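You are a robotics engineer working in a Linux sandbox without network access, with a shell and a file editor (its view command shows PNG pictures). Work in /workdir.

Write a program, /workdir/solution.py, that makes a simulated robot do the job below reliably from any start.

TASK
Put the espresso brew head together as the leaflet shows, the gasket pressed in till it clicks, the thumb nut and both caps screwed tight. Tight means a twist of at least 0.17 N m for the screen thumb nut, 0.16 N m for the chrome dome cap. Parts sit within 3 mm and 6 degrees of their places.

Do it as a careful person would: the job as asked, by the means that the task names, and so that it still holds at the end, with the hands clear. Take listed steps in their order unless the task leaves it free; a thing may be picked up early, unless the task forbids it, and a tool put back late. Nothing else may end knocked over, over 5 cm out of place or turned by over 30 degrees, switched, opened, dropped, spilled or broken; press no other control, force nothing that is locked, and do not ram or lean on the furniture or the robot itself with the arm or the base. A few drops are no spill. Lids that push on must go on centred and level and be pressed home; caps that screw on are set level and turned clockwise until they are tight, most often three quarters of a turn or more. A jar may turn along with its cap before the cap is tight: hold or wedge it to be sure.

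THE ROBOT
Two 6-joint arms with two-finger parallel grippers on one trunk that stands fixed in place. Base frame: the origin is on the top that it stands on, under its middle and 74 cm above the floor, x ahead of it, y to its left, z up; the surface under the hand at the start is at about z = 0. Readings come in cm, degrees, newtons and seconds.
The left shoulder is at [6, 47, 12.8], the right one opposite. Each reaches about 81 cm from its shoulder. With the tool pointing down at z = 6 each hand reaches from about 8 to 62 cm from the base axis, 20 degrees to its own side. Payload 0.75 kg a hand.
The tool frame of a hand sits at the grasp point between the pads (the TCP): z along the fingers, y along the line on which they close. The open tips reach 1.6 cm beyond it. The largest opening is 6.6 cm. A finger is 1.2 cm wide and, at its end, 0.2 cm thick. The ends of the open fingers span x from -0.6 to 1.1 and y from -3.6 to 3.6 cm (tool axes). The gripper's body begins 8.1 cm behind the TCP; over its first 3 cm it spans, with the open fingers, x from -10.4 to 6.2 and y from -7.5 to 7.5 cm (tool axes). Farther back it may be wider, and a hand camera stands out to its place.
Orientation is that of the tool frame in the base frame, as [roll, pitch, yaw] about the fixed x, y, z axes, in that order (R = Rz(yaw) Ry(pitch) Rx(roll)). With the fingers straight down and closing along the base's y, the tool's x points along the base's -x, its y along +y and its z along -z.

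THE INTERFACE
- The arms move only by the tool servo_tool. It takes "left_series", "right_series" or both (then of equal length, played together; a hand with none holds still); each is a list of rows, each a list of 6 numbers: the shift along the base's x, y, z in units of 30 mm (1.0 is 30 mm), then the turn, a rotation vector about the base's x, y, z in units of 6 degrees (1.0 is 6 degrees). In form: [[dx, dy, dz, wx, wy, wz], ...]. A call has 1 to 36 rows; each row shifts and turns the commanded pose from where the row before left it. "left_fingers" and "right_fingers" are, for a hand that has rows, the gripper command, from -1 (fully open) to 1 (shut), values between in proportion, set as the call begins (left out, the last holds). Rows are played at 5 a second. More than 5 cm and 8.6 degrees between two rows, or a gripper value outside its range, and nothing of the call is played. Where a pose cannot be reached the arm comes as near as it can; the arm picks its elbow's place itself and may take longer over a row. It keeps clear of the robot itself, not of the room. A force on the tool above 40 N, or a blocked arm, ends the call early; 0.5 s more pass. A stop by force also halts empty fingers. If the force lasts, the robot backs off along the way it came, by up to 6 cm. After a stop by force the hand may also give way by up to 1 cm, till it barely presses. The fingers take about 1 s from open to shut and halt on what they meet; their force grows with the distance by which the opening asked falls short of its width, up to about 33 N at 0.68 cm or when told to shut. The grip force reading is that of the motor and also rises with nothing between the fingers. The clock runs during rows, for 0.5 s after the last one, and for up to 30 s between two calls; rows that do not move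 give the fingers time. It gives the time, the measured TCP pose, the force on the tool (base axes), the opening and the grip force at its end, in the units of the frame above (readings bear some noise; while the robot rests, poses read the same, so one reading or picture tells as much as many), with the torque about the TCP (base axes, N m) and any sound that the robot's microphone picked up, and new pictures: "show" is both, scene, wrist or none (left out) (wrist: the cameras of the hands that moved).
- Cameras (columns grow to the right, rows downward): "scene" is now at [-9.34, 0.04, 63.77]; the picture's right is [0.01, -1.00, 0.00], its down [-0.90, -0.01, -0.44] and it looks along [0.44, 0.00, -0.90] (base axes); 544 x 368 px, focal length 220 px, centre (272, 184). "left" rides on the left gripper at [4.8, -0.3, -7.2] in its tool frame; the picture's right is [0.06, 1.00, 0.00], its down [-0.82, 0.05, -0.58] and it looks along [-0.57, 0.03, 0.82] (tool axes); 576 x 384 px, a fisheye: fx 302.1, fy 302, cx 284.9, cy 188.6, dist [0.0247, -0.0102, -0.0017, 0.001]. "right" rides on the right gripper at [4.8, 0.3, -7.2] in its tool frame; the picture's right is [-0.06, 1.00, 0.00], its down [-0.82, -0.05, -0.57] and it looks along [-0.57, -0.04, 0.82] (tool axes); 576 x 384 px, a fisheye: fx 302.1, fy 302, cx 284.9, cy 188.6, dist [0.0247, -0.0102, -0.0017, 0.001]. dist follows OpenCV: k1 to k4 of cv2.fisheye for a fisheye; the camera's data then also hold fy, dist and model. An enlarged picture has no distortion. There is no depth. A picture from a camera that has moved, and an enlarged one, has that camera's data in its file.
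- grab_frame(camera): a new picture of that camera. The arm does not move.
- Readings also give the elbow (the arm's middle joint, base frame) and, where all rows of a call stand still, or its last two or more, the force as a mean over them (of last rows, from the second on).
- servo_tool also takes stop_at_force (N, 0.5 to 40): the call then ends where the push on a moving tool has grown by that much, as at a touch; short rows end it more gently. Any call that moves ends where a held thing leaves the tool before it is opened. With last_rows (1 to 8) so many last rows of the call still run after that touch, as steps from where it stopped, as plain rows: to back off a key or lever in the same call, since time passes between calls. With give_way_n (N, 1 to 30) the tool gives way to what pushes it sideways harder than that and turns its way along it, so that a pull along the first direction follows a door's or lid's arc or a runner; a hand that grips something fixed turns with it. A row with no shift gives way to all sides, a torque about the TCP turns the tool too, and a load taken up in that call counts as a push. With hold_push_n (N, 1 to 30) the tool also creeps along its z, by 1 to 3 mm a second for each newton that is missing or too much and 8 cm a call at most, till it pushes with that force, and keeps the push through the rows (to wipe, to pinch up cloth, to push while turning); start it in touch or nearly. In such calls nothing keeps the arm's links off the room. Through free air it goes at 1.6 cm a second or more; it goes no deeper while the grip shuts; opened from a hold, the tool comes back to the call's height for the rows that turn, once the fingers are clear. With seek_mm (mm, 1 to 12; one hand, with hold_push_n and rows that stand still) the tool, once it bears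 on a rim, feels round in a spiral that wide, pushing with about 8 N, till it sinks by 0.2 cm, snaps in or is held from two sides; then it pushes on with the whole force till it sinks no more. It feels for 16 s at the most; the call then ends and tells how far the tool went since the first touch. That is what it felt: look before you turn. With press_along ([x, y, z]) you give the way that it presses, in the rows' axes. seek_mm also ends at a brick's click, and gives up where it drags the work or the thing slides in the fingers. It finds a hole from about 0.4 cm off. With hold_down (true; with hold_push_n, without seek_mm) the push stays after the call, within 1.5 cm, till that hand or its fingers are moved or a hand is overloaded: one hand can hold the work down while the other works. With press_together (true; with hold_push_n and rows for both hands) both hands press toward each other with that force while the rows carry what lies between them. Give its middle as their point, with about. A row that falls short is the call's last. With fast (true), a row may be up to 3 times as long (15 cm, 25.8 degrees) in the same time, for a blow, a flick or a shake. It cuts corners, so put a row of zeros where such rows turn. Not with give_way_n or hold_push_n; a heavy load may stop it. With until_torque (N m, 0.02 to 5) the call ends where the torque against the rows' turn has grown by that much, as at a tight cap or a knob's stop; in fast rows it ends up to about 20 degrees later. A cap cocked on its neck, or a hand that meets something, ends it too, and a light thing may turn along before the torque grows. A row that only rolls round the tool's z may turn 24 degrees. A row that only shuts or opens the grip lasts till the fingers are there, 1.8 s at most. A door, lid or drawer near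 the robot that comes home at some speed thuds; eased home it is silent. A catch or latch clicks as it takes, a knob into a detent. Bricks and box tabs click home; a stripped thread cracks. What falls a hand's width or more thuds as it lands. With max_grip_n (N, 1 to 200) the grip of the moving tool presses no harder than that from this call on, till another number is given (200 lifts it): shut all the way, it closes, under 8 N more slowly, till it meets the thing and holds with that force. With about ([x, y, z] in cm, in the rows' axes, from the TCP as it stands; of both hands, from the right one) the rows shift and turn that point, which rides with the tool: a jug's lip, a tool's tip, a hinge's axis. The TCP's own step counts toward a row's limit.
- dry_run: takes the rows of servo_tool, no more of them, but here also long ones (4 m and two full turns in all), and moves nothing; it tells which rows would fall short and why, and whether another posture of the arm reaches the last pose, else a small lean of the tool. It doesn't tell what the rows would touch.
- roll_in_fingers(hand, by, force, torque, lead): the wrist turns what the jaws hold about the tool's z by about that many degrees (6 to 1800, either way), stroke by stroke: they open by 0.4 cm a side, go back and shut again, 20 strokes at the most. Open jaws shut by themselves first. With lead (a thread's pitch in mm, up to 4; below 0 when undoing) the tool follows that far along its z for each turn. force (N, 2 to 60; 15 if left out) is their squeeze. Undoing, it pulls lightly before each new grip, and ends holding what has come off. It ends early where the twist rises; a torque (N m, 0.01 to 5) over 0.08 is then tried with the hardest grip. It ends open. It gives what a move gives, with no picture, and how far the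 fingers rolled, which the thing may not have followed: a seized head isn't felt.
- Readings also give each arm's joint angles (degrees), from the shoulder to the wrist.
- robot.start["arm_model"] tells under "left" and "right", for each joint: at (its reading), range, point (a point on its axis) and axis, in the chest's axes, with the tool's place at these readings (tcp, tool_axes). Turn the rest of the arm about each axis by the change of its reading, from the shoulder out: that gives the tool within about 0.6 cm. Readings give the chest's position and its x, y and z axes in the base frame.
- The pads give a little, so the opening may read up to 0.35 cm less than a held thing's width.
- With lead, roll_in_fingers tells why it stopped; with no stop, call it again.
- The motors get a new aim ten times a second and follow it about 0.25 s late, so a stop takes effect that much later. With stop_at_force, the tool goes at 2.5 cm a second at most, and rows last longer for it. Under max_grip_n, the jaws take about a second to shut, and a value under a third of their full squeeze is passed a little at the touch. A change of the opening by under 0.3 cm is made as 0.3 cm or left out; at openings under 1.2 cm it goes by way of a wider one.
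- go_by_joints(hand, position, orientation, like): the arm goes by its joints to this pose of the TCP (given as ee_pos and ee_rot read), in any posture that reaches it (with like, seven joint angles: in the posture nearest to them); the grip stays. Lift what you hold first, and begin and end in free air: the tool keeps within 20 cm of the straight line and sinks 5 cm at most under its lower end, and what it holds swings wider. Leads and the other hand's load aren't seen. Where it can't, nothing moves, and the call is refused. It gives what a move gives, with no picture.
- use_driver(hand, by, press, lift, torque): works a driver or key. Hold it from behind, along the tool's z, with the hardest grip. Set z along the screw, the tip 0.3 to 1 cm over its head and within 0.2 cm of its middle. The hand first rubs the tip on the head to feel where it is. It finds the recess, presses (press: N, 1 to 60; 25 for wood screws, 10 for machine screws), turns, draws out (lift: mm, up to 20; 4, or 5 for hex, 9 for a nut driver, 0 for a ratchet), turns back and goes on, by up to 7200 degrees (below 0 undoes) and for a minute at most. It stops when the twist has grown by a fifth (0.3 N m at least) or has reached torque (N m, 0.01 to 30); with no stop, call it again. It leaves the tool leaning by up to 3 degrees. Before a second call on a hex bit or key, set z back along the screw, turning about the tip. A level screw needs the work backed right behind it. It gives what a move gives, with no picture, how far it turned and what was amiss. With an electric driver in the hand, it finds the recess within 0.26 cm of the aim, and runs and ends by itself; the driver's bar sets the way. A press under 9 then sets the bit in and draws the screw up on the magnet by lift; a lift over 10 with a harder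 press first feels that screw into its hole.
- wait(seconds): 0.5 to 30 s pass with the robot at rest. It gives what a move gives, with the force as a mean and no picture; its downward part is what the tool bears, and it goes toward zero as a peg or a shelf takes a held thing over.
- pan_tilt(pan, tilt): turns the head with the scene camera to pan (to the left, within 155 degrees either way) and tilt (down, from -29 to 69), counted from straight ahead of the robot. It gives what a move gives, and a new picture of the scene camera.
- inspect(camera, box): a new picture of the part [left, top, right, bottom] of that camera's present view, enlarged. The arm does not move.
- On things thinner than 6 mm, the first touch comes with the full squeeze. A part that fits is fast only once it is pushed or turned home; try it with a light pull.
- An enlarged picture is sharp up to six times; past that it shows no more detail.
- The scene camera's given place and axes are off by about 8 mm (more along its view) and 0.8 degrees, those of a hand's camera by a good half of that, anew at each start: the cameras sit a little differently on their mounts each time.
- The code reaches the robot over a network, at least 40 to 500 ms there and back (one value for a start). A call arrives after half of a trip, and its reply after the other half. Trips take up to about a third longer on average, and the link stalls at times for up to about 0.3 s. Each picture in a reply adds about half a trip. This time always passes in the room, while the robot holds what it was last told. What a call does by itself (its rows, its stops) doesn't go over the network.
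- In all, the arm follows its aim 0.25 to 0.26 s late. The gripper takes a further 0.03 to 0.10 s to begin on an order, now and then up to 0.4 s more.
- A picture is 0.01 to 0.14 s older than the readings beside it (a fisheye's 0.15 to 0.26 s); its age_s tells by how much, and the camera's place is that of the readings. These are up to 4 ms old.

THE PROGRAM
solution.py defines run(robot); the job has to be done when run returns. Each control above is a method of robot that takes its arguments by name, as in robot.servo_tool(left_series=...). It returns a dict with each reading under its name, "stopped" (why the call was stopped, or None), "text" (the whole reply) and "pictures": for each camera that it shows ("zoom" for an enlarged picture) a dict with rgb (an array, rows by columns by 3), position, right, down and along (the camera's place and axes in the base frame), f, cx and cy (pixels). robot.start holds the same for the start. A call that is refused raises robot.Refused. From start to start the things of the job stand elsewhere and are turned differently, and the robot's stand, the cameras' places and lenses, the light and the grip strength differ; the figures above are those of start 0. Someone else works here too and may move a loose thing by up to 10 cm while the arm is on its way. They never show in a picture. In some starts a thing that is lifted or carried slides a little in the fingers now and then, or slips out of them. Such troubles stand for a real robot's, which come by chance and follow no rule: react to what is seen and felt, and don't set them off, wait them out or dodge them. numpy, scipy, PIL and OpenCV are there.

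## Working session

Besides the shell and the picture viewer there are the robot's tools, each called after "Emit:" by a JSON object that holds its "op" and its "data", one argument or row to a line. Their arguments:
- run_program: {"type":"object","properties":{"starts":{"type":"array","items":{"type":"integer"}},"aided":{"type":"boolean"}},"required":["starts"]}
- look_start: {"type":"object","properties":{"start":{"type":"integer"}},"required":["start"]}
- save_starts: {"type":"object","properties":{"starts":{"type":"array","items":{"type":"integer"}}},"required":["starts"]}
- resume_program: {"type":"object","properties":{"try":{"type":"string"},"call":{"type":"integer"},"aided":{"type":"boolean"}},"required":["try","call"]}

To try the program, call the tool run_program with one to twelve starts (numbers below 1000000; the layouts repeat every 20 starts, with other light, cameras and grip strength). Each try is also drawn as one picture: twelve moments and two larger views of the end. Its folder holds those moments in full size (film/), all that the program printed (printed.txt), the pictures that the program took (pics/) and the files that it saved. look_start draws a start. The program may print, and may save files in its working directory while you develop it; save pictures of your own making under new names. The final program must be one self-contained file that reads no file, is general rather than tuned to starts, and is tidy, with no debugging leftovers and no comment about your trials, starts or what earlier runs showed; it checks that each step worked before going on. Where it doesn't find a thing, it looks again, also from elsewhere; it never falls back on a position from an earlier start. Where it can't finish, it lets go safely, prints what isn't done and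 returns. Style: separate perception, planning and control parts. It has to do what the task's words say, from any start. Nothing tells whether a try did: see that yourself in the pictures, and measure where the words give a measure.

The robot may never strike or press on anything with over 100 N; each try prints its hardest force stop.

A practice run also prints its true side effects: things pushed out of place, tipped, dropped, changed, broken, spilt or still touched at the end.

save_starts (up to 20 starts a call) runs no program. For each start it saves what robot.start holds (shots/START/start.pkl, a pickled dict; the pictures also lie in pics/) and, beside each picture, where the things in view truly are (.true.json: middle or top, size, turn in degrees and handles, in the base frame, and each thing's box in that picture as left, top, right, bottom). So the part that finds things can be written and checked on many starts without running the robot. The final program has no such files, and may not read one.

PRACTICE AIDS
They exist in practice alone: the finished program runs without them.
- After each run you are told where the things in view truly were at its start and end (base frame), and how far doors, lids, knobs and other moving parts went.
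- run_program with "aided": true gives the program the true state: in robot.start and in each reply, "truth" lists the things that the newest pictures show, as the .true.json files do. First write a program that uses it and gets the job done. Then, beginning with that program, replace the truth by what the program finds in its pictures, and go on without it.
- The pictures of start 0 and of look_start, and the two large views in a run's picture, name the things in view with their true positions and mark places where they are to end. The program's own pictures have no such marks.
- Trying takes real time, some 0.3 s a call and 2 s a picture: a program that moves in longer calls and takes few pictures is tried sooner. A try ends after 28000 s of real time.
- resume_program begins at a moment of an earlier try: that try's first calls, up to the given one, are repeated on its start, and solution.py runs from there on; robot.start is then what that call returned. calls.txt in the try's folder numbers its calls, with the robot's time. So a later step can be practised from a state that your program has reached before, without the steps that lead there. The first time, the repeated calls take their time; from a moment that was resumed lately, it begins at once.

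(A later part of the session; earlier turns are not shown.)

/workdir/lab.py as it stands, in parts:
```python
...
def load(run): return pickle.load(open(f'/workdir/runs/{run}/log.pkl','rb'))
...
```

```bash
cd /workdir && cat src/d_find.py src/e_astray.py
```

```text
# ======================================================================================
# Perception: finding the fingers, the body and the parts
# ======================================================================================


def find_tips(view, mount, gap):
    """The point between the open fingers' tips in the camera's axes, or None."""
    outline = finger_outline(gap)
    fit = fit_outlines(view, inv(mount), lambda eye, reach: [(outline, blackness if reach > 3 else None)],
                       (45, 25, 12, 6, 3, 2), [0.5] * 6)
    return carry(fit.frame, UP * TIP_Z) if fit.matches[0] > 0.8 else None


def seen_from_above(view, camera, height, xs, ys, layer):
    """A layer of the picture mapped on a level plane, and where the picture shows that plane."""
    points = carry(inv(camera), np.stack(np.broadcast_arrays(xs[None], ys[:, None], height), -1))
    pixels = view.pixels(points)
    return view.sample(pixels, layer), view.shows(pixels) & (points[..., 2] > 1)


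def spot_board(view, camera):
    """The best match of a wooden rectangle on the teal table: its score and its pose."""
    cell = 0.75
    xs, ys = np.arange(-15, 75, cell), np.arange(-55, 55, cell)
    red, green, blue = np.moveaxis(np.log(view.image + 10), -1, 0)
    wood = (red - green > 0.12) & (green - blue > 0.2) & (green > np.log(55))
    teal = red - green < -0.08
    layers, shown = seen_from_above(view, camera, BOARD[2], xs, ys,
                                    np.dstack([wood, teal]).astype(np.float32))
    wood, teal = np.moveaxis(layers * shown[..., None], -1, 0)
    grid = np.stack(np.meshgrid(*[np.arange(-24, 25) * cell] * 2), -1)
    best = (0.0, np.eye(4))
    for yaw in range(0, 180, 10):
        outside = (np.abs(grid @ turn(UP * yaw)[:2, :2]) - BOARD[:2]).max(-1)
        board, border = ((band / band.sum()).astype(np.float32) for band in
                         ((-4 < outside) & (outside < -0.5), (1 < outside) & (outside < 4)))
        score = (np.clip(cv2.filter2D(wood - teal, -1, board), 0, 1)
                 * np.clip(cv2.filter2D(teal - wood, -1, border), 0, 1))
        row, column = np.unravel_index(score.argmax(), score.shape)
        if score.max() > best[0]:
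            best = (score.max(), pose((xs[column], ys[row], 0), turn(UP * yaw)))
    return best


def fit_body(view, guess, spread, reaches, fitted=(), start=None):
    """Fits the board's edges and, in the narrower searches, the brew head's."""
    def outlines(eye, reach):
        found = [(board_outline(eye), woodiness if reach > 3 else None)]
        return found + [(body_outline(eye, fitted), None)] if reach <= 6 else found

    return fit_outlines(view, guess, outlines, reaches, spread, start)


def refind_body(view, guess, fitted=(), spread=(2, 2, 2, 3, 3, 3)):
    """Fits the body from a guess that is a few cm off at most. Gives None if it does not fit."""
    board = fit_body(view, guess, spread, (30, 15, 8)).frame
    slid, _ = slide_into_place(view, board, body_outline(inv(board)[:3, 3], fitted), 1.5)
    fit = max((fit_body(view, guess, spread, (6, 6, 4, 3, 2, 1.5, 1.5), fitted, start)
               for start in (guess, board, slid)), key=lambda each: sum(each.matches))
    (board, head), counts = fit.matches, fit.counts
    good = head > 0.72 or (head > 0.5 and board > 0.8) or (head > 0.6 and (board > 0.55 or counts[0] < 30))
    return fit if good and counts[1] > 100 else None


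def find_body(view, camera, fitted=()):
    """Finds and fits the body anywhere in a picture, or gives None."""
    score, rough = spot_board(view, camera)
    if score < 0.15:
        return None
    board = fit_body(view, inv(camera) @ rough, [4, 4, 4, 6, 6, 10], (60, 40, 25, 15)).frame
    return refind_body(view, board, fitted) or refind_body(view, board @ pivot(UP, UP * 180), fitted)


def fit_part(view, guess, shape, reach, spread, others=()):
    """Fits a round part that is up to reach cm from the guess, across the line of sight.

    others are the round things that may hide some of it, placed from its foot.
    """
    def outlines(eye, _):
        return [(unhidden(round_outline(shape, eye), eye, others), None)]

    start, _ = slide_into_place(view, guess, outlines(inv(guess)[:3, 3], 0)[0][0], reach)
    size = view.focal / guess[2, 3]
    reaches = [max(1.5, size * cm) for cm in (0.12, 0.08, 0.05, 0.035, 0.035)]
    return fit_outlines(view, guess, outlines, reaches, spread, start)


def fit_load(view, mount, kind, held, fresh):
    """Fits a part in the fingers, from its last known pose in the tool's axes.

    Fresh from the table, its height is known. Later it may have slid along the fingers.
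    """
    shape = kind.shape
    if fresh:       # the fingers have centred it
        held = pose((0, kind.axis[1] - carry(held, UP * shape.height)[1], 0)) @ held
    if shape.wire:
        spread = [0.2, 0.01, 0.01, 0.3, 0.5, 0.01] if fresh else [0.04, 0.01, 0.4, 0.3, 0.5, 0.01]
    else:
        spread = [0.2, 0.1, 0.1, 2, 2, 0.01] if fresh else [0.15, 0.1, 0.3, 2, 4, 0.01]
    fit = fit_part(view, inv(mount) @ held, shape, 0.4, spread)
    if not fresh and fit.matches[0] < 0.6:
        slid = [fit_part(view, inv(mount) @ held @ pose(UP * z), shape, 0.5, spread) for z in (-0.8, -0.4, 0.4)]
        best = max(slid, key=lambda each: each.matches[0])
        fit = best if best.matches[0] > fit.matches[0] + 0.15 else fit
    return fit


def tints(view):
    """Each pixel's colour (red and blue against green) less the table's there; and bare table."""
    logs = np.log(cv2.GaussianBlur(view.image, (0, 0), 0.8) + 12)
    tint = logs[..., [0, 2]] - logs[..., [1]]
    teal = (tint[..., 0] < -0.1) & (np.abs(tint[..., 1] + 0.07) < 0.2) & (view.image[..., 1] > 35)

    def spread(layer):
        small = cv2.resize(layer.astype(np.float32), (48, 48), interpolation=cv2.INTER_AREA)
        return cv2.resize(cv2.GaussianBlur(small, (0, 0), 2.5), teal.shape[::-1])

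    usual = np.median(tint[teal], axis=0) if teal.any() else np.array([-0.25, -0.07])
    table = (spread(tint * teal[..., None]) + 1e-3 * usual) / (spread(teal) + 1e-3)[..., None]
    return tint - table, (norm(tint - table, axis=-1) < 0.11) & (table[..., 0] < -0.1)


def stands_out(tint, bare):
    """The pixels that show neither the table nor wood."""
    hue = np.degrees(np.arctan2(tint[..., 1], tint[..., 0]))
    return (~bare & ((hue < -42) | (hue > -9))).astype(np.uint8)


def colour_of(tint):
    """Names the colour of a set of pixels."""
    red, blue = np.median(tint[norm(tint, axis=1) >= np.median(norm(tint, axis=1))], axis=0)
    if blue > 0.2 and red < 0.15:
        return "blue"
    if red > 0.85 and blue > -0.2:
        return "red"
    return "brass" if blue < -0.13 else "steel"


def overlap(a, b):
    return cv2.intersectConvexConvex(a, b)[0]


@dataclass
class Spot:
    """Something that may be a part of this kind, standing at this place on the table."""
    kind: Kind
    place: np.ndarray
    score: float
    sharpness: float    # pixels per cm


def blobs_in(view, mask, tint):
    """The connected patches of a mask, as (convex outline, colour)."""
    mask = cv2.morphologyEx(mask.astype(np.uint8), cv2.MORPH_OPEN, np.ones((3, 3))) * view.free
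    contours, links = cv2.findContours(mask, cv2.RETR_CCOMP, cv2.CHAIN_APPROX_SIMPLE)
    for contour, link in zip(contours, links[0] if contours else ()):
        hull = cv2.convexHull(contour)
        if link[3] < 0 and cv2.contourArea(hull) >= 25:
            inside = cv2.fillConvexPoly(np.zeros_like(mask), hull, 1) & mask
            yield hull.astype(np.float32), colour_of(tint[inside > 0])


def centre_of(hull):
    moments = cv2.moments(hull)
    return np.array([moments["m10"], moments["m01"]]) / moments["m00"]


def blobs_on_table(view, tint, bare):
    """What stands apart on the table, and what stands on it before something wooden."""
    blobs = list(blobs_in(view, ~bare, tint))
    for hull, colour in blobs_in(view, stands_out(tint, bare), tint):
        around = centre_of(hull) + 1.4 * (hull[:, 0] - centre_of(hull))
        alone = any(cv2.contourArea(other) < 6 * overlap(other, hull) for other, _ in blobs)
        if not alone and view.sample(around, bare.astype(np.float32)).mean() > 0.3:
            blobs.append((hull, colour))
    return blobs


def spot_parts(view, camera, tint, bare):
    """For each blob on the table, its likeness to each kind of its colour."""
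    spots = []
    for hull, colour in blobs_on_table(view, tint, bare):
        ray = camera[:3, :3] @ unit(view.rays(centre_of(hull)))
        for kind in (kind for kind in KINDS if kind.colour == colour and ray[2] < -0.5):
            radius, _, top = kind.shape.drums[-1]
            frame = inv(camera) @ pose(flat(camera[:3, 3] + ray * (0.8 * top - camera[2, 3]) / ray[2]))
            size = cv2.contourArea(hull) / (np.pi * (radius * view.focal / frame[2, 3]) ** 2)
            if 0.25 < size < 9 and view.shows(silhouette(view, frame, [(radius, top)])[:, 0]).mean() > 0.8:
                spots.append(liken(view, camera, frame, kind, hull))
    return spots


def liken(view, camera, frame, kind, blob):
    """Lays a kind's outline on a blob: its top must be filled, and nothing stand out beyond it."""
    radius, _, top = kind.shape.drums[-1]
    if kind.shape.wire:     # its edges are too faint from afar
        shift = centre_of(blob) - centre_of(silhouette(view, frame, kind.shape.drums))
        frame, edges = pose((*shift * frame[2, 3] / view.focal, 0)) @ frame, 0.65
    else:
        frame, edges = slide_into_place(view, frame, round_outline(kind.shape, inv(frame)[:3, 3]), 0.8)
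    face, whole = silhouette(view, frame, [(radius, top)]), silhouette(view, frame, kind.shape.drums)
    score = overlap(face, blob) / cv2.contourArea(face) * overlap(whole, blob) / cv2.contourArea(blob)
    centre = carry(camera @ frame, UP * top)
    ray = centre - camera[:3, 3]
    return Spot(kind, flat(centre + ray * (top - centre[2]) / ray[2]),
                score * max(edges, 0), view.focal / frame[2, 3])


class Table:
    """What the looks so far have shown of the table: where it is bare, and where parts stand."""

    XS, YS = np.arange(-25.0, 85.0), np.arange(-75.0, 76.0)

    def __init__(self):
        self.bare = np.zeros((len(self.YS), len(self.XS)), bool)
        self.spots = []

    def add_look(self, view, camera, body):
        tint, bare = tints(view)
        layer = bare.astype(np.float32)
        seen, shown = seen_from_above(view, camera, 0.0, self.XS, self.YS, layer)
        self.bare |= shown & (seen > 0.9)
        self.spots = [spot for spot in self.spots if not self._gone(spot, view, camera, layer)]
        self.spots += [spot for spot in spot_parts(view, camera, tint, bare)
                       if (np.abs(carry(inv(body), spot.place)) > BOARD).any()]

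    @staticmethod
    def _gone(spot, view, camera, bare):
        around = np.concatenate([round_edge(r, spot.kind.shape.height)[:, 0] for r in (0.4, 1.0, 2.4)])
        points = carry(inv(camera), spot.place + around)
        pixels = view.pixels(points)
        sharp = view.focal / max(points[:, 2].max(), 1.0) > 0.7 * spot.sharpness
        return sharp and view.shows(pixels).all() and view.sample(pixels, bare).mean() > 0.99

    def forget(self, place, kinds=KINDS):
        self.spots = [spot for spot in self.spots
                      if spot.kind not in kinds or norm(flat(spot.place - place)) > 2.5]

    def add_part(self, kind, place):
        self.spots.append(Spot(kind, flat(place), 1.0, 25.0))

    def clear(self, place, radius):
        """Notes that a part has been taken from this place."""
        self.forget(place)
        self.bare |= np.hypot(self.XS - place[0], self.YS[:, None] - place[1]) < radius + 1

    def bareness(self, place):
        """How much of the table close round a place has been seen bare."""
        near = np.hypot(self.XS - place[0], self.YS[:, None] - place[1]) < 1.6
        return self.bare[near].sum() / max(near.sum(), 1)

    def clusters(self):
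        """The spots, grouped by place, each group with its sharpest first."""
        groups = []
        for spot in sorted(self.spots, key=lambda spot: -spot.sharpness * spot.score):
            near = [group for group in groups if norm(group[0].place - spot.place) < 2.5]
            if near:
                near[0].append(spot)
            else:
                groups.append([spot])
        return groups

    def assign(self, kinds):
        """The likeliest place for each of these parts, or None where there is none."""
        groups = self.clusters()
        support = np.zeros((len(kinds), len(groups) + len(kinds)))
        for row, kind in enumerate(kinds):
            for column, group in enumerate(groups):
                support[row, column] = sum(spot.score ** 3 * spot.sharpness
                                           for spot in group if spot.kind == kind)
        _, columns = linear_sum_assignment(np.sqrt(support), maximize=True)
        return [next(spot.place for spot in groups[column] if spot.kind == kind)
                if support[row, column] > 0.3 else None
                for row, (kind, column) in enumerate(zip(kinds, columns))]


# ======================================================================================
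# Perception: parts that have gone astray and may lie any way up
# ======================================================================================

# A look is a pair of a view and its camera's pose.


def middle_of(shape, frame):
    return carry(frame, UP * shape.height / 2)


def aimed(shape, frame, axis):
    """A round thing's pose, turned about its middle till its axis has a given direction."""
    return pivot(middle_of(shape, frame), turn_onto(frame[:3, 2], axis + 1e-5)) @ frame


def turned_over(shape, frame):
    return frame @ pivot(UP * shape.height / 2, [0, 180, 0])


def floor_under(point, body):
    """The height of the table, or of the board where a point is over it."""
    return BOARD_TOP * (np.abs(carry(inv(body), flat(point))) < BOARD).all()


def hide_brew_head(view, frame, fitted):
    for low, high in BODY_BOXES:
        view.cover(carry(frame, box_corners(*zip(low, high)) + [[0, 0, BOARD_TOP], [0, 0, 0]] * 4), 0.1)
    for place, radius, top in body_posts(fitted):
        rims = np.concatenate([round_edge(radius, z)[::4, 0] for z in (BOARD_TOP, top)])
        view.cover(carry(frame, flat(place) + rims), 0.1)


def suspects_in(view, camera, kind, body):
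    """The blobs on the table and the board, as (middle, how like the part in size and colour)."""
    tint, bare = tints(view)
    usual = kind.shape.radius * (2 * kind.shape.radius + kind.shape.height)
    for mask in (~bare, stands_out(tint, bare)):
        for hull, colour in blobs_in(view, mask, tint):
            ray = camera[:3, :3] @ view.rays(centre_of(hull))
            if unit(ray)[2] < -0.5:
                floor = floor_under(camera[:3, 3] + ray * (BOARD_TOP - camera[2, 3]) / ray[2], body)
                depth = (floor + 1.1 - camera[2, 3]) / ray[2]
                size = cv2.contourArea(hull) * (depth / view.focal) ** 2 / usual
                likeness = np.exp(-np.log(size) ** 2) * (1.0 if colour == kind.colour else 0.25)
                yield camera[:3, 3] + ray * depth, likeness


def gather(suspects):
    """Joins the suspects that lie together, as (middle, summed likeness)."""
    groups = []
    for point, likeness in sorted(suspects, key=lambda suspect: -suspect[1]):
        near = [group for group in groups if norm(group[0][0] - point) < 2.2]
        if near:
            near[0].append((point, likeness))
        elif likeness > 0.05:
            groups.append([(point, likeness)])
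    return [(np.average(points, axis=0, weights=weights), sum(weights))
            for points, weights in (zip(*group) for group in groups)]


def band(view, frame, shape, margin):
    """Evenly spaced pixels round a thing's silhouette, a margin outside it or (negative) inside."""
    drums = [(radius + margin, low - margin, top + margin) for radius, low, top in shape.drums]
    hull = silhouette(view, frame, drums)[:, 0]
    hull = np.r_[hull, hull[:1]]
    way = np.r_[0, np.cumsum(norm(np.diff(hull, axis=0), axis=1))]
    return np.float32([np.interp(np.linspace(0, way[-1], 30), way, each) for each in hull.T]).T


def grain_outline(shape, eye):
    """The lines along which a part shows edges: its outline, its ribs and a coil's turns."""
    radius, bottom, top = shape.drums[0]
    lines = [round_outline(replace(shape, wire=0.0), eye)]
    if shape.wire:
        rings = np.concatenate([round_edge(*rim) for rim in shape.rims])
        shown = rings[:, 2] @ unit(eye) > 0.7 * norm(unit(eye)[:2])
        lines = [rings[shown | (np.abs(rings[:, 0, 2] - shape.height * (eye[2] > 0)) < 0.1)]]
    for side in (towards(heading(eye) + angle) for angle in (-50, -25, 0, 25, 50) if shape.ribbed):
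        count = int(20 * norm(unit(eye)[:2]) ** 2)
        lines.append(straight_edge(radius * side + UP * (bottom + 0.3), radius * side + UP * (top - 0.3), side, count))
    return np.concatenate(lines)


class Scan:
    """Scores a round part's poses in one look, for all offsets of its middle from a point."""

    STEP, BLUR = 0.14, 0.07

    def __init__(self, look, shape, middle, offsets):
        (self.view, self.camera), self.shape = look, shape
        seen = carry(inv(self.camera), middle)
        size, pixel = self.view.focal / seen[2], self.view.pixels(seen)
        moved = (self.view.pixels(carry(inv(self.camera), middle + offsets)) - pixel) / size
        self.steps = np.arange(-np.abs(moved).max(), np.abs(moved).max() + self.STEP, self.STEP)
        self.cells = np.round((moved - self.steps[0]) / self.STEP).astype(int) @ [1, len(self.steps)]
        self.shifts = np.float32(size * square_grid(self.steps))
        extent = size * (self.steps[-1] + shape.radius + shape.height / 2)
        blur = 0.04 if shape.wire else self.BLUR
        self.grain = Grain(self.view, pixel - extent, pixel + extent, blur * size, shape.wire > 0)
        solid = np.float32(stands_out(*tints(self.view)) * self.view.free)
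        self.solid = cv2.GaussianBlur(solid, (0, 0), self.BLUR * size)

    def scores(self, frame):
        """Edges have to run along the part's outline, and the background has to end there."""
        seen = inv(self.camera) @ frame
        outline = grain_outline(self.shape, inv(seen)[:3, 3])
        inside, outside = (band(self.view, seen, self.shape, margin) + self.shifts[:, None]
                           for margin in (-0.15, 0.25))
        scores = (self.grain.along(seen, outline[::len(outline) // 90 + 1], self.shifts)
                  + 0.5 * (self.view.sample(inside, self.solid) - self.view.sample(outside, self.solid)).mean(1))
        return cv2.dilate(scores.reshape(len(self.steps), -1), np.ones((3, 3))).ravel()[self.cells]


class Finder:
    """Finds a round part's pose near a guess, in one or more close looks."""

    def __init__(self, looks, shape, guess, reach, heights):
        self.looks, self.shape, self.guess = looks, shape, guess
        self.offsets = box_corners(*[np.arange(-reach, reach, 0.15)] * 2, heights)
        self.scans = [Scan(look, self.shape, middle_of(shape, guess), self.offsets) for look in looks]

    def rough(self, axes):
        """For each direction of the axis, the best score and pose; the best first."""
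        found = []
        for axis in axes:
            frame = aimed(self.shape, self.guess, axis)
            scores = np.mean([scan.scores(frame) for scan in self.scans], axis=0)
            found.append((scores.max(), pose(self.offsets[scores.argmax()]) @ frame))
        return sorted(found, key=lambda each: -each[0])

    def fine(self, frame, spread):
        """Fits a rough pose to the edges in all looks. Gives the mean match and the pose."""
        floor = np.diag(np.square([0.08, 0.08, 0.08, 0.5, 0.5, 0.5]))
        for _ in range(2):
            fits = [fit_part(view, inv(camera) @ frame, self.shape, 0.3, spread) for view, camera in self.looks]
            weights = [fit.matches[0] ** 2 * inv(inv(fit.information + 1e-3 * np.eye(6)) + floor) for fit in fits]
            steps = [step_between(np.eye(4), inv(frame) @ camera @ fit.frame)
                     for fit, (_, camera) in zip(fits, self.looks)]
            step = np.linalg.solve(sum(weights) + np.diag(0.2 / np.square(spread)),
                                   sum(weight @ each for weight, each in zip(weights, steps)))
            frame = frame @ stepped(np.eye(4), step)
        return np.mean([fit.matches[0] for fit in fits]), frame


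def marks_agree(look, kind, frame):
    """Whether the end that faces the camera is marked as it should be: from -1 to 1.

    The diffuser has eight holes in its top, the filter's top is blue, the cap's and the nut's smooth.
    """
    (view, camera), height = look, kind.shape.height
    seen = fit_part(view, inv(camera) @ frame, kind.shape, 0.3, [0.2, 0.2, 0.2, 2, 2, 0.01]).frame
    facing = unit(inv(seen)[:3, 3] - UP * height / 2)[2]

    def on_end(radii, layer, inset=0.0):
        rings = round_edge(1.15, 0)[:, None, 0] / 1.15 * np.reshape(radii, (-1, 1))
        return view.sample(view.pixels(carry(seen, rings + UP * abs(height * (facing > 0) - inset))), layer)

    light = np.log(view.image + 12)
    if kind is FILTER:
        return np.sign(facing) * np.sign(on_end(0.15, tints(view)[0][..., 1], 0.4).mean() - 0.25)
    if kind in (CAP, NUT):
        radii, smooth = ((0.8, 1.27), 0.1) if kind is CAP else ((0.5, 1.0), 0.15)
        roughness = np.abs(np.diff(on_end(np.linspace(*radii, 20), light.mean(-1)), 2)).max(1)
        return facing * np.sign(smooth - np.median(roughness)) * (abs(facing) > 0.6)
    ring = on_end(1.15, light[..., 0])[:, 0]
    waves = np.abs(np.fft.rfft(ring)) / len(ring)
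    return facing * np.sign(waves[8] - 0.02 - waves[[6, 7, 9, 10]].mean()) * (abs(facing) > 0.3)


def find_any_way_up(looks, kind, middle, expected):
    """The score and the pose of a part near a point. expected is its likelier axis."""
    shape = kind.shape
    finder = Finder(looks, shape, pose(middle - UP * shape.height / 2), 1.8, np.arange(-1.0, 1.6, 0.25))
    heights = np.linspace(-1, 1, 110)
    axes = [np.sqrt(1 - z * z) * towards(137.5 * k) + z * UP for k, z in enumerate(heights)]
    leads = []
    for _, frame in finder.rough(axes + [towards(yaw) for yaw in range(0, 360, 10)]):
        if len(leads) < 3 and all(abs(frame[:3, 2] @ lead[:3, 2]) < 0.9 for lead in leads):
            leads.append(frame)
    found = []
    for lead in leads + [turned_over(shape, lead) for lead in leads]:
        near = [lead[:3, :3] @ unit(UP + slope * towards(yaw))
                for slope in (0.1, 0.22) for yaw in range(0, 360, 45)]
        score, frame = finder.rough([lead[:3, 2], *near])[0]
        match, frame = finder.fine(frame, [0.3, 0.3, 0.3, 6, 6, 0.01])
        marked = kind in (DIFFUSER, NUT, FILTER, CAP)
        marks = np.mean([marks_agree(look, kind, frame) for look in looks]) if marked else 0
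        found.append((score + match + 0.2 * marks + 0.03 * frame[:3, 2] @ expected, frame))
    return max(found, key=lambda each: each[0])


def same_way_up(shape, frame, before):
    """The pose of a ring whose faces look alike, going by its pose before it stayed or toppled."""
    axis, shift = before[:3, 2], flat(middle_of(shape, frame) - middle_of(shape, before))
    return frame if frame[:3, 2] @ (axis - UP * (shift @ axis)) > 0 else turned_over(shape, frame)


def come_to_rest(kind, frame, body):
    """A pose made exact where the part plainly stands or lies on the table or the board."""
    shape, axis = kind.shape, frame[:3, 2]
    floor = floor_under(middle_of(shape, frame), body)
    for resting in (UP, -UP, unit(unit(flat(axis)) - kind.droop * UP)):
        if angle_between(axis, resting) < (30 if shape.wire else 12):
            level = aimed(shape, frame, resting)
            rims = np.concatenate([round_edge(*rim)[:, 0] for rim in shape.rims + shape.foot])
            height = carry(level, rims)[:, 2].min() - floor
            if abs(height) < 0.8:
                return raised(level, -height)
    return frame
```

```bash
cd /workdir && cat src/g_plan.py
```

```text
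# ======================================================================================
# Planning: what an arm reaches, what is in its way, and how to take and carry a part
# ======================================================================================

FULL_SPAN = 59.3        # shoulder to wrist, a little short of a straight arm
TRAVEL_HEIGHT = 17.0    # of the tool, with a held part well above the brew head


def stance_of(side, tool):
    """A pose about the shoulder: radius, bearing, height, twist, lean outward and sideways."""
    out = tool[:3, 3] - SHOULDERS[side]
    lean = turn_onto(-UP, tool[:3, 2])
    last_joint = wrap(heading(skeleton(side, tool)[1][4] @ tool[:3, :3]) - 90)
    twist = last_joint + wrap(heading(turn(-lean) @ tool[:3, 1]) - 90 - heading(out) - last_joint)
    lean = turn(-UP * heading(out)) @ lean
    return np.array([norm(out[:2]), heading(out), tool[2, 3], twist, -lean[1], lean[0]])


def pose_of(side, stance):
    radius, bearing, height, twist, lean_out, lean_aside = stance
    position = flat(SHOULDERS[side]) + radius * towards(bearing) + height * UP
    return pose(position, turn(UP * bearing) @ turn([lean_aside, -lean_out, 0]) @ fingers_down(twist))


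def overreach(model, tool):
    """By how much a pose is beyond the arm's stretch or its wrist's range; 0 or less is fine."""
    reading = model.reading_for(tool)
    points, axes = skeleton(model.side, reading)
    pitch = angle_between(axes[3], axes[5])
    return max(norm(points[3] - points[0]) - FULL_SPAN, (pitch - 121) / 3, (18 - pitch) / 3,
               (angle_between(axes[4], reading[:3, 1]) - 160) / 3,
               10 - norm((points[3] - points[0])[:2]))


def strain(model, tool):
    """The cost of working with an arm so straight that it neither feels nor yields lengthwise."""
    wrist = carry(model.reading_for(tool), -HAND * UP)
    return max(0.0, norm(wrist - SHOULDERS[model.side]) - 56)


def leaned_into_reach(model, tool, slack=0.0):
    """The pose with the least added outward lean that the arm can take, or comes nearest to."""
    stance, best = stance_of(model.side, tool), (np.inf, tool)
    for extra in range(0, 51, 2):
        leaned = pose_of(model.side, stance + [0, 0, 0, 0, extra, 0])
        best = min(best, (overreach(model, leaned), leaned), key=lambda each: each[0])
        if best[0] <= slack:
            break
    return best[1]


def solid(*ranges):
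    """Points all through a box, closer together across the tool than along it."""
    return box_corners(*(np.linspace(*ends, int(np.ptp(ends) / spacing) + 2)
                         for ends, spacing in zip(ranges, (1.8, 1.8, 4))))


HAND_POINTS = np.concatenate([solid((-10.4, 0), (-3, 3), (-8.1, -11)),
                              solid((-3, 3), (-7.5, 7.5), (-8.1, -14)),
                              solid((3, 6.4), (-2, 2), (-6.2, -12)),
                              solid((-3, 3), (-3, 3), (-14, -23))])


def finger_points(gap):
    return np.concatenate([finger_corners(half, length)
                           for half in (-gap / 2, gap / 2) for length in (1, 2, 3, 4, 6)])


def outside_box(points, low, high):
    beyond = np.maximum(np.subtract(low, points), points - np.asarray(high))
    return norm(np.maximum(beyond, 0), axis=-1) + np.minimum(beyond.max(-1), 0)


def outside_post(points, centre, radius, height):
    radial = norm(points[:, :2] - centre[:2], axis=1)
    return outside_box(np.c_[radial, points[:, 2]], (-99, -99), (radius, height))


def distance_map(mask):
    """For each cell of the table, how far it is outside a marked area (negative inside)."""
    mask = mask.astype(np.uint8)
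    return cv2.distanceTransform(1 - mask, cv2.DIST_L2, 5) - cv2.distanceTransform(mask, cv2.DIST_L2, 5)


def look_up(layer, x, y):
    column = np.clip(np.round(x - Table.XS[0]), 0, len(Table.XS) - 1).astype(int)
    row = np.clip(np.round(y - Table.YS[0]), 0, len(Table.YS) - 1).astype(int)
    return layer[row, column]


class Room:
    """The things that a hand has to keep clear of, but for a part at apart_from.

    Unless told to reckon closely, it takes the brew head for one block.
    """

    CELLS = np.stack(np.meshgrid(Table.XS, Table.YS, [0]), -1)[:, :, 0]

    def __init__(self, table, body, fitted, apart_from, closely):
        self.body, self.fitted, self.closely = body, fitted, closely
        self.parts = [(group[0].place, group[0].kind.shape) for group in table.clusters()
                      if apart_from is None or norm(flat(group[0].place - apart_from)) > 2.5]
        self.to_clutter = distance_map(~table.bare)
        # Whatever large hides the far side of the table counts as the leaflet.
        hidden = ~table.bare & (self.CELLS[..., 0] > 38)
        if body is not None:
            hidden &= outside_box(carry(inv(body), self.CELLS), -BOARD, BOARD) > 2
        large = cv2.morphologyEx(hidden.astype(np.uint8), cv2.MORPH_OPEN, np.ones((7, 7)))
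        self.to_leaflet = distance_map(large)

    def to_brew_head(self, points):
        local = carry(inv(self.body), points)
        return np.min([*(outside_box(local, *box) for box in BODY_BOXES),
                       *(outside_post(local, *post) for post in body_posts(self.fitted))])

    def clearance(self, points):
        """The least distance from these points to anything that stands on the table."""
        x, y, z = points.T
        gaps = [np.maximum(look_up(self.to_leaflet, x - 0.25 * z, y) - 1, z - 28),
                outside_post(points, np.zeros(2), 5.5, 9), np.hypot(x + 0.12 * z, y) - 3]
        for shoulder in SHOULDERS.values():
            gaps += [outside_post(points, shoulder, 11, 2), outside_post(points, shoulder, 7.5, 18)]
        gaps += [outside_post(points, place, shape.radius, shape.height) for place, shape in self.parts]
        if self.body is not None:
            local = carry(inv(self.body), points)
            gaps.append(outside_box(local, -BOARD, (*BOARD[:2], BOARD_TOP)))
            gaps.append(self.to_brew_head(points) if self.closely else outside_box(local, *HEAD_BLOCK))
        return min(np.min(gap) for gap in gaps)

    def headroom(self, points):
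        """The clearance, also from the table and from anything low and unknown on it."""
        x, y, z = points.T
        over_clutter = np.maximum(look_up(self.to_clutter, x, y) - 0.5, z - 2.0)
        return min(self.clearance(points), z.min(), over_clutter.min())


def between_stances(side, first, last):
    count = int(np.ceil(np.max(np.abs(last - first) / [3, 3.5, 3, 7, 5, 5])))
    return [pose_of(side, stance) for stance in np.linspace(first, last, count + 1)[1:]]


def sweep(side, start, end):
    """Poses from one to another that keep within the wrist's range."""
    return between_stances(side, stance_of(side, start), stance_of(side, end))


def routes(model, room, start, end):
    """Ways from one pose to another round the shoulder, drawn in more or less; the best first."""
    first, last = stance_of(model.side, start), stance_of(model.side, end)
    points = np.concatenate([HAND_POINTS, finger_points(OPEN), [UP * 5]])
    options = []
    for limit in (99, 46, 38, 30):
        inner = [np.r_[np.clip(stance[0], 20, limit), stance[1:]] for stance in (first, last)]
        corners = [first, *inner, last]
        poses = [tool for a, b in zip(corners, corners[1:]) for tool in between_stances(model.side, a, b)]
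        clearance = room.clearance(np.concatenate([carry(tool, points) for tool in [start, *poses]]))
        options.append((min(clearance, 3.0) + 0.01 * limit, poses))
    for _, poses in sorted(options, key=lambda option: -option[0]):
        yield [leaned_into_reach(model, tool) for tool in poses[:-1]] + [end]


def viewpoint(model, eye, target, roll=0.0):
    """The tool pose that has the camera at eye, with the target just ahead of the fingers."""
    sight = target - eye
    rotation = fingers_down(heading(sight), angle_between(sight, -UP) - 14) @ turn(UP * roll)
    return pose(eye - rotation @ model.mount()[:3, 3], rotation)


def lookouts_round(model, room, place):
    """Poses from which the camera sees the table all round a place."""
    bearing = heading(place - SHOULDERS[model.side])
    tools = [pose(flat(place) - 4 * towards(bearing + twist) + UP * 23, fingers_down(bearing + twist))
             for twist in (0, 100, -100)]
    return [tool for tool in (leaned_into_reach(model, tool) for tool in tools) if is_free(model, room, [tool])]


def close_lookouts(model, room, point):
    """Up to three poses for close looks at a point from different sides, past the brew head."""
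    bearing, options = heading(point - SHOULDERS[model.side]), []
    for twist in (0, 100, -100, 50, -50, 150, -150):
        for height in (8, 11, 14):
            tool = pose(point + UP * height - 1.5 * towards(bearing + twist), fingers_down(bearing + twist))
            tool = leaned_into_reach(model, tool)
            if is_free(model, room, [tool]) and room.clearance(carry(tool, finger_points(OPEN))) > 1:
                sight = np.linspace(point, (tool @ model.mount())[:3, 3], 20)[2:]
                options.append((room.to_brew_head(sight) < 0.5, tool))
                break
    return [tool for _, tool in sorted(options, key=lambda option: option[0])[:3]]


# Leans of the fingers, tried in turn where an arm has to reach far out or close in.
LEANS = (0, 3, 6, -8, 9, 12, -14, 16, 20, -20, 25, -26, -32)
RELAY_COST = 5.0
TIPS = np.array([0.25, 0.0, TIP_Z])     # the middle between the fingertips, in tool axes


def held_as_planned(kind, lean):
    """The pose in the tool's axes of a part that stood upright when it was gripped at this lean."""
    rotation = fingers_down(0, lean).T
    return pose([*kind.axis, TIP_Z] - rotation @ UP * (kind.shape.height - kind.depth), rotation)


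def holding(held, foot, yaw, up=UP):
    """The tool pose that has a held part stand at foot, with the camera facing yaw."""
    return pose(foot, turn(turn_onto(UP, up)) @ turn(UP * yaw)) @ inv(held)


def opening_for(kind):
    return min(OPEN, kind.width + 1.8)


def is_free(model, room, tools, spare=0.0):
    """Whether the arm reaches all of these poses, with some to spare, and has room for its hand."""
    if any(overreach(model, tool) > -spare for tool in tools):
        return False
    return room.headroom(np.concatenate([carry(tool, HAND_POINTS) for tool in tools])) > 0.5


def plan_on_table(model, room, kind, place, held):
    """The facings at which a part can be taken from the table or put there, as (cost, yaw)."""
    bearing = heading(place - SHOULDERS[model.side])
    options = []
    for twist in range(-150, 151, 15):
        tool = holding(held, place, bearing + twist)
        fingers = room.clearance(carry(tool, finger_points(opening_for(kind))))
        if fingers > 0 and is_free(model, room, [tool, raised(tool, kind.depth + 1)]):
            hand = room.headroom(carry(tool, HAND_POINTS))
            beside = place + np.outer([-1, 1], towards(bearing + twist + 90)) * (kind.shape.radius + 2)
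            clutter = look_up(room.to_clutter, *beside[:, :2].T).min()
            cost = 3 * max(0, 1.5 - fingers) + max(0, 3 - hand) + 0.5 * max(0, 1.5 - clutter)
            options.append((cost + abs(twist) / 90, bearing + twist))
    return sorted(options)


def plan_on_body(model, room, step, held, spare=0.0):
    """The facings at which a held part can be brought to its place on the body, as (cost, yaw)."""
    low, high = (carry(room.body, step.foot(z)) for z in (step.seat, step.entry + 0.8))
    bearing = heading(low - SHOULDERS[model.side])
    options = []
    for twist in range(-120, 121, 15):
        tools = [holding(held, foot, bearing + twist) for foot in (low, high)]
        if is_free(model, room, tools, spare):
            hand = room.clearance(carry(tools[0], HAND_POINTS))
            cost = abs(twist) / 90 + max(0, 3 - hand) + 0.5 * strain(model, tools[0])
            options.append((cost, bearing + twist))
    return sorted(options)


def plan_stroke(model, room, kind, foot):
    """The cost, the grip and the facing of the start of a long clockwise stroke."""
    bearing = heading(foot - SHOULDERS[model.side])
    yaws = bearing + np.arange(140, -141, -7)
    best = (np.inf, None, None)
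    for lean in (lean for lean in LEANS if abs(lean) / 6 + 1 < best[0]):
        held = held_as_planned(kind, lean)
        free = [is_free(model, room, [holding(held, foot + UP * 0.6, yaw)], spare=1.0) for yaw in yaws]
        runs = np.split(yaws, np.flatnonzero(np.diff(free)) + 1)[0 if free[0] else 1::2]
        longest = max(runs, key=len, default=())
        if len(longest) > 10:
            cost = abs(lean) / 6 + 50 / len(longest) + strain(model, holding(held, foot, longest[0])) / 2
            best = min(best, (cost, held, longest[0]), key=lambda plan: plan[0])
    return best


def about_axis(held, angle):
    """The motion, in the tool's axes, that turns a held part clockwise about its axis."""
    return pivot(held[:3, 3], -angle * held[:3, 2])


def free_turn(model, room, tool, held):
    """By how much a held part can be turned clockwise in one stroke."""
    angle = 0
    while angle < 273 and is_free(model, room, [tool @ about_axis(held, angle + 7)], spare=0.3):
        angle += 7
    return angle


def plan_press(model, room, point, twist):
    """The pose with the least lean that has the fingertips at a point; or None."""
    for lean in LEANS:
        rotation = fingers_down(heading(point - SHOULDERS[model.side]) + twist, lean)
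        tool = pose(point - rotation @ TIPS, rotation)
        if is_free(model, room, [tool, raised(tool, 1)]):
            return tool
    return None


@dataclass
class Grip:
    """How an arm is to take a part from the table."""
    cost: float
    model: ArmModel
    kind: Kind
    place: np.ndarray
    yaw: float
    lean: float
    fitter: ArmModel = None     # the arm that it has to be put down for, if it cannot be fitted so

    def tool(self, place=None):
        place = self.place if place is None else place
        return holding(held_as_planned(self.kind, self.lean), place, self.yaw)


def plan_grips(model, room, kind, place, leans):
    """The grips of a part on the table, the better ones first. leans gives the cost of each."""
    for lean, extra in leans.items():
        for cost, yaw in plan_on_table(model, room, kind, place, held_as_planned(kind, lean))[:3]:
            yield Grip(cost + extra + abs(lean) / 5, model, kind, place, yaw, lean)


def fitting_leans(model, room, step):
    """The leans at which an arm can do a step, each with its cost."""
    leans = {}
    for lean in (lean for lean in LEANS if abs(lean) <= 20):
        plans = plan_on_body(model, room, step, held_as_planned(step.kind, lean), spare=0.7)
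        if plans:
            leans[lean] = plans[0][0] + abs(lean) / (2 if step.pitch else 5)
    return leans


def plan_step(models, room, step, place):
    """The grips that a step can begin with, the better ones first."""
    leans = {model: fitting_leans(model, room, step) for model in models}
    fitter = min(models, key=lambda model: min(leans[model].values(), default=np.inf))
    if not leans[fitter]:
        return ()
    relay = dict.fromkeys(LEANS, RELAY_COST + min(leans[fitter].values()))
    direct = [plan_grips(model, room, step.kind, place, leans[model]) for model in models]
    relayed = [(replace(grip, fitter=fitter) for grip in plan_grips(model, room, step.kind, place, relay))
               for model in models]
    return best_first(direct + relayed)


def best_first(plans):
    return heapq.merge(*plans, key=lambda plan: plan.cost)


def free_places(room, models, near):
    """Bare places on the table that these arms reach with ease, the handiest first."""
    cells = Room.CELLS[::2, ::2].reshape(-1, 3)
    space = np.minimum(look_up(room.to_clutter, *cells[:, :2].T), outside_box(carry(inv(room.body), cells), -BOARD, BOARD))
    for place, shape in room.parts:
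        space = np.minimum(space, norm(cells - place, axis=1) - shape.radius)
    radii = np.array([norm(flat(cells - SHOULDERS[model.side]), axis=1) for model in models])
    cost = (np.maximum(8 - space, 0) + 0.5 * np.maximum(radii.max(0) - 50, 0)
            + np.maximum(25 - radii.min(0), 0) + np.maximum(16 - norm(cells, axis=1), 0)
            + 0.05 * norm(cells - near, axis=1))
    usable = (space > 3.5) & (radii.max(0) < 58) & (radii.min(0) > 20) & (cells[:, 0] > 4)
    return [cells[k] for k in np.argsort(cost) if usable[k]]


# How a part can rest on the table. One grip turns it by a quarter turn at most.
UPRIGHT, LYING, UPSIDE_DOWN = range(3)
RESCUE_PLAY = 1.2       # by how much the fingers open beyond the width of a fallen part


def posture_of(frame):
    return int(round(angle_between(frame[:3, 2], UP) / 90))


def resting(shape, held, posture):
    """The frame, in the tool's axes, in which a held part is upright once it rests in a posture."""
    if posture != LYING:
        return held if posture == UPRIGHT else turned_over(shape, held)
    up = unit(np.cross(held[:3, 2], np.cross([1e-3, 0, -1], held[:3, 2])))
    return pose(middle_of(shape, held) - up * shape.radius, turn(turn_onto(-UP, up)) @ fingers_down(0).T)


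def ground_clearance(rest, width):
    """How far the hand is off the table as it puts a part down; below 0 if the fingers touch."""
    hand, fingers = (carry(inv(rest), points)[:, 2].min() for points in (HAND_POINTS, finger_points(width)))
    return hand if fingers > 0.05 else -1.0


@dataclass
class Rescue:
    """How an arm is to take a part that has gone astray, and the posture to put it down in."""
    cost: float
    model: ArmModel
    kind: Kind
    frame: np.ndarray   # the part's pose
    held: np.ndarray
    width: float
    posture: int

    def tool(self, frame=None, back=0.0):
        return (self.frame if frame is None else frame) @ inv(self.held) @ pose(-UP * back)


def odd_grips(kind, frame):
    """Ways to grip a part in any pose: across its axis, a ring by its wall, or from end to end.

    Each is (cost, the part's pose with y along the grip where it can be, the tool's pose, width).
    """
    shape, axis, wall = kind.shape, frame[:3, 2], -kind.axis[1]
    middle, level = middle_of(shape, frame), unit(np.cross(UP + [1e-4, 0, 0], axis))
    beyond = (shape.height / 2 - 0.6 * kind.depth) * (1 if axis[2] > -0.5 else -1)
    width = 2 * max(r for r, low, top in shape.drums if low <= shape.height / 2 + beyond <= top)
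    spins = range(0, 360, 20) if abs(axis[2]) > 0.9 else (0, 180, 20, 160, -20, -160)
    closings = [(turn(spin * axis) @ level, kind.width if wall else width) for spin in spins]
    closings += [(sign * axis, shape.height) for sign in (1, -1) if abs(axis[2]) < 0.6]
    for closing, width in closings:
        across = abs(closing @ axis) < 0.5
        for lean in range(-48, 57, 4) if across else (0, 12, -12, 24):
            along = turn(-lean * closing) @ unit(closing * closing[2] - UP)
            if across:
                tips = middle + beyond * axis + wall * closing + 0.3 * along
                part = pose(frame[:3, 3], np.c_[np.cross(closing, axis), closing, axis])
            else:
                tips, part = middle + min(0.3, 1.3 - shape.radius) * along, frame
            if not (wall and across and along @ axis * np.sign(beyond) > -0.55):
                rotation = np.c_[np.cross(closing, along), closing, along]
                cost = abs(lean) / 40 + 5 * abs(closing[2]) + 3 * (not across)
                yield cost, part, pose(tips - rotation @ TIPS, rotation), width


def plan_rescues(models, room, kind, frame, worst=UPSIDE_DOWN):
    """The ways to take a part that has gone astray and put it down in a posture, at worst this one."""
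    shape = kind.shape
    frames = [frame, turned_over(shape, frame)] if kind.reversible else [frame]
    for cost, part, tool, width in (grip for each in frames for grip in odd_grips(kind, each)):
        held, opened = inv(tool) @ part, finger_points(min(OPEN, width + RESCUE_PLAY))
        grounds = [ground_clearance(resting(shape, held, posture), width) for posture in range(worst + 1)]
        posture = next((posture for posture, ground in enumerate(grounds) if ground > 0.6), None)
        if posture is None or carry(tool, opened)[:, 2].min() < 0.05:
            continue
        way = [tool, tool @ pose(-2 * UP), raised(tool @ pose(-2 * UP), 3)]
        fingers = room.clearance(np.concatenate([carry(each, opened) for each in way]))
        hand = min(grounds[posture], room.headroom(carry(tool, HAND_POINTS)))
        clutter = look_up(room.to_clutter, *carry(tool, opened[opened[:, 2] > 0.5])[:, :2].T).min()
        cost += (8 * posture + 3 * max(0, 0.8 - fingers) + 20 * (fingers < 0) + 2 * max(0, 2 - hand)
                 + np.clip(1 - clutter, 0, 2))
        for model in models if fingers > -0.35 and hand > 0.5 else ():
            if is_free(model, room, way, spare=0.5):
                yield Rescue(cost + strain(model, tool), model, kind, part, held, width, posture)
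```

```bash
cd /workdir && grep -h "pressed" runs/0[34]*/printed.txt | grep -o "\[(\[[^]]*\]" | sed 's/\[(\[//; s/\]//' | awk -F, '{print $3+0}' | sort -n | tr '\n' ' '; echo; grep -l "did not click" runs/*/printed.txt; awk 'length>110 {print FILENAME": "FNR": "length}' src/*.py
```

```text
8.93 10.18 11.35 11.82 11.85 12.35 12.69 12.87 13.09 13.33 13.45 13.78 13.87 14.03 14.65 14.93 15.11 15.46 16.81 17.35 17.53 18.49 18.74 19.33 19.63 19.79 19.94 21.17 21.38 21.6 21.62 21.73 22.22 22.45 22.8 22.84 23.18 23.38 23.66 23.88 24.46 24.6 24.65 24.72 25.81 26.18 27.72 27.79 28.37 28.56 29.95 29.99 30.28 
runs/040_start70/printed.txt
runs/044_start70/printed.txt
runs/046_start53/printed.txt
runs/048_start53/printed.txt
src/d_find.py: 104: 112
src/e_astray.py: 83: 119
src/e_astray.py: 113: 113
src/e_astray.py: 138: 112
src/e_astray.py: 139: 114
src/g_plan.py: 176: 112
src/g_plan.py: 343: 123
src/i_workshop.py: 14: 111
src/i_workshop.py: 212: 118
src/i_workshop.py: 241: 118
src/i_workshop.py: 284: 111
src/j_job.py: 77: 115
src/j_job.py: 136: 115
src/j_job.py: 150: 122
src/j_job.py: 154: 121
src/j_job.py: 173: 115
src/j_job.py: 175: 121
src/j_job.py: 248: 113
```

```bash
cd /workdir && cat > /tmp/a.py <<'E'
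import glob,pickle,numpy as np
out=[]
for f in sorted(glob.glob('runs/0[234]*/log.pkl')):
    try: L=pickle.load(open(f,'rb'))
    except Exception as e: continue
    P=[l for l in L if 'press' in l['tag'] and l['name']=='servo_tool']
    if not P: continue
    fs=[];click=None
    for l in P:
        side='left' if 'left_series' in l['args'] else 'right'
        r=l['reply']; F=r.get(side+'_mean force',r[side+'_contact_force'])[2]
        fs.append(F)
        if r.get('heard') and ('snap' in str(r['heard']) or 'click' in str(r['heard'])): click=len(fs); break
    out.append((max(fs),f[5:-8],len(fs),click is not None,np.round(fs[-4:],0).tolist()))
out.sort()
print(len(out)); 
for o in out[-16:]: print(o)
E
python3 /tmp/a.py
```

```text
60
(24.65, '045_start87', 14, True, [14.0, 19.0, 21.0, 25.0])
(24.72, '045_start91', 21, True, [18.0, 19.0, 22.0, 25.0])
(25.81, '033_start3', 22, True, [19.0, 21.0, 24.0, 26.0])
(26.18, '031_start11', 22, True, [17.0, 19.0, 23.0, 26.0])
(27.72, '040_start67', 21, True, [16.0, 18.0, 22.0, 28.0])
(27.79, '037_start42', 29, True, [20.0, 23.0, 25.0, 28.0])
(28.04, '029_start11', 21, True, [19.0, 21.0, 26.0, 28.0])
(28.37, '037_start53', 14, True, [16.0, 20.0, 24.0, 28.0])
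(28.56, '045_start88', 14, True, [17.0, 19.0, 24.0, 29.0])
(29.95, '043_start53', 20, True, [15.0, 19.0, 26.0, 30.0])
(29.99, '033_start18', 27, True, [23.0, 27.0, 28.0, 30.0])
(30.28, '040_start71', 21, True, [20.0, 23.0, 26.0, 30.0])
(37.68, '048_start53', 284, False, [3.0, 8.0, 16.0, 22.0])
(38.71, '040_start70', 219, False, [27.0, 32.0, 36.0, -1.0])
(39.41, '046_start53', 142, False, [27.0, 33.0, 39.0, -2.0])
(39.65, '044_start70', 231, False, [30.0, 35.0, 39.0, -3.0])
```

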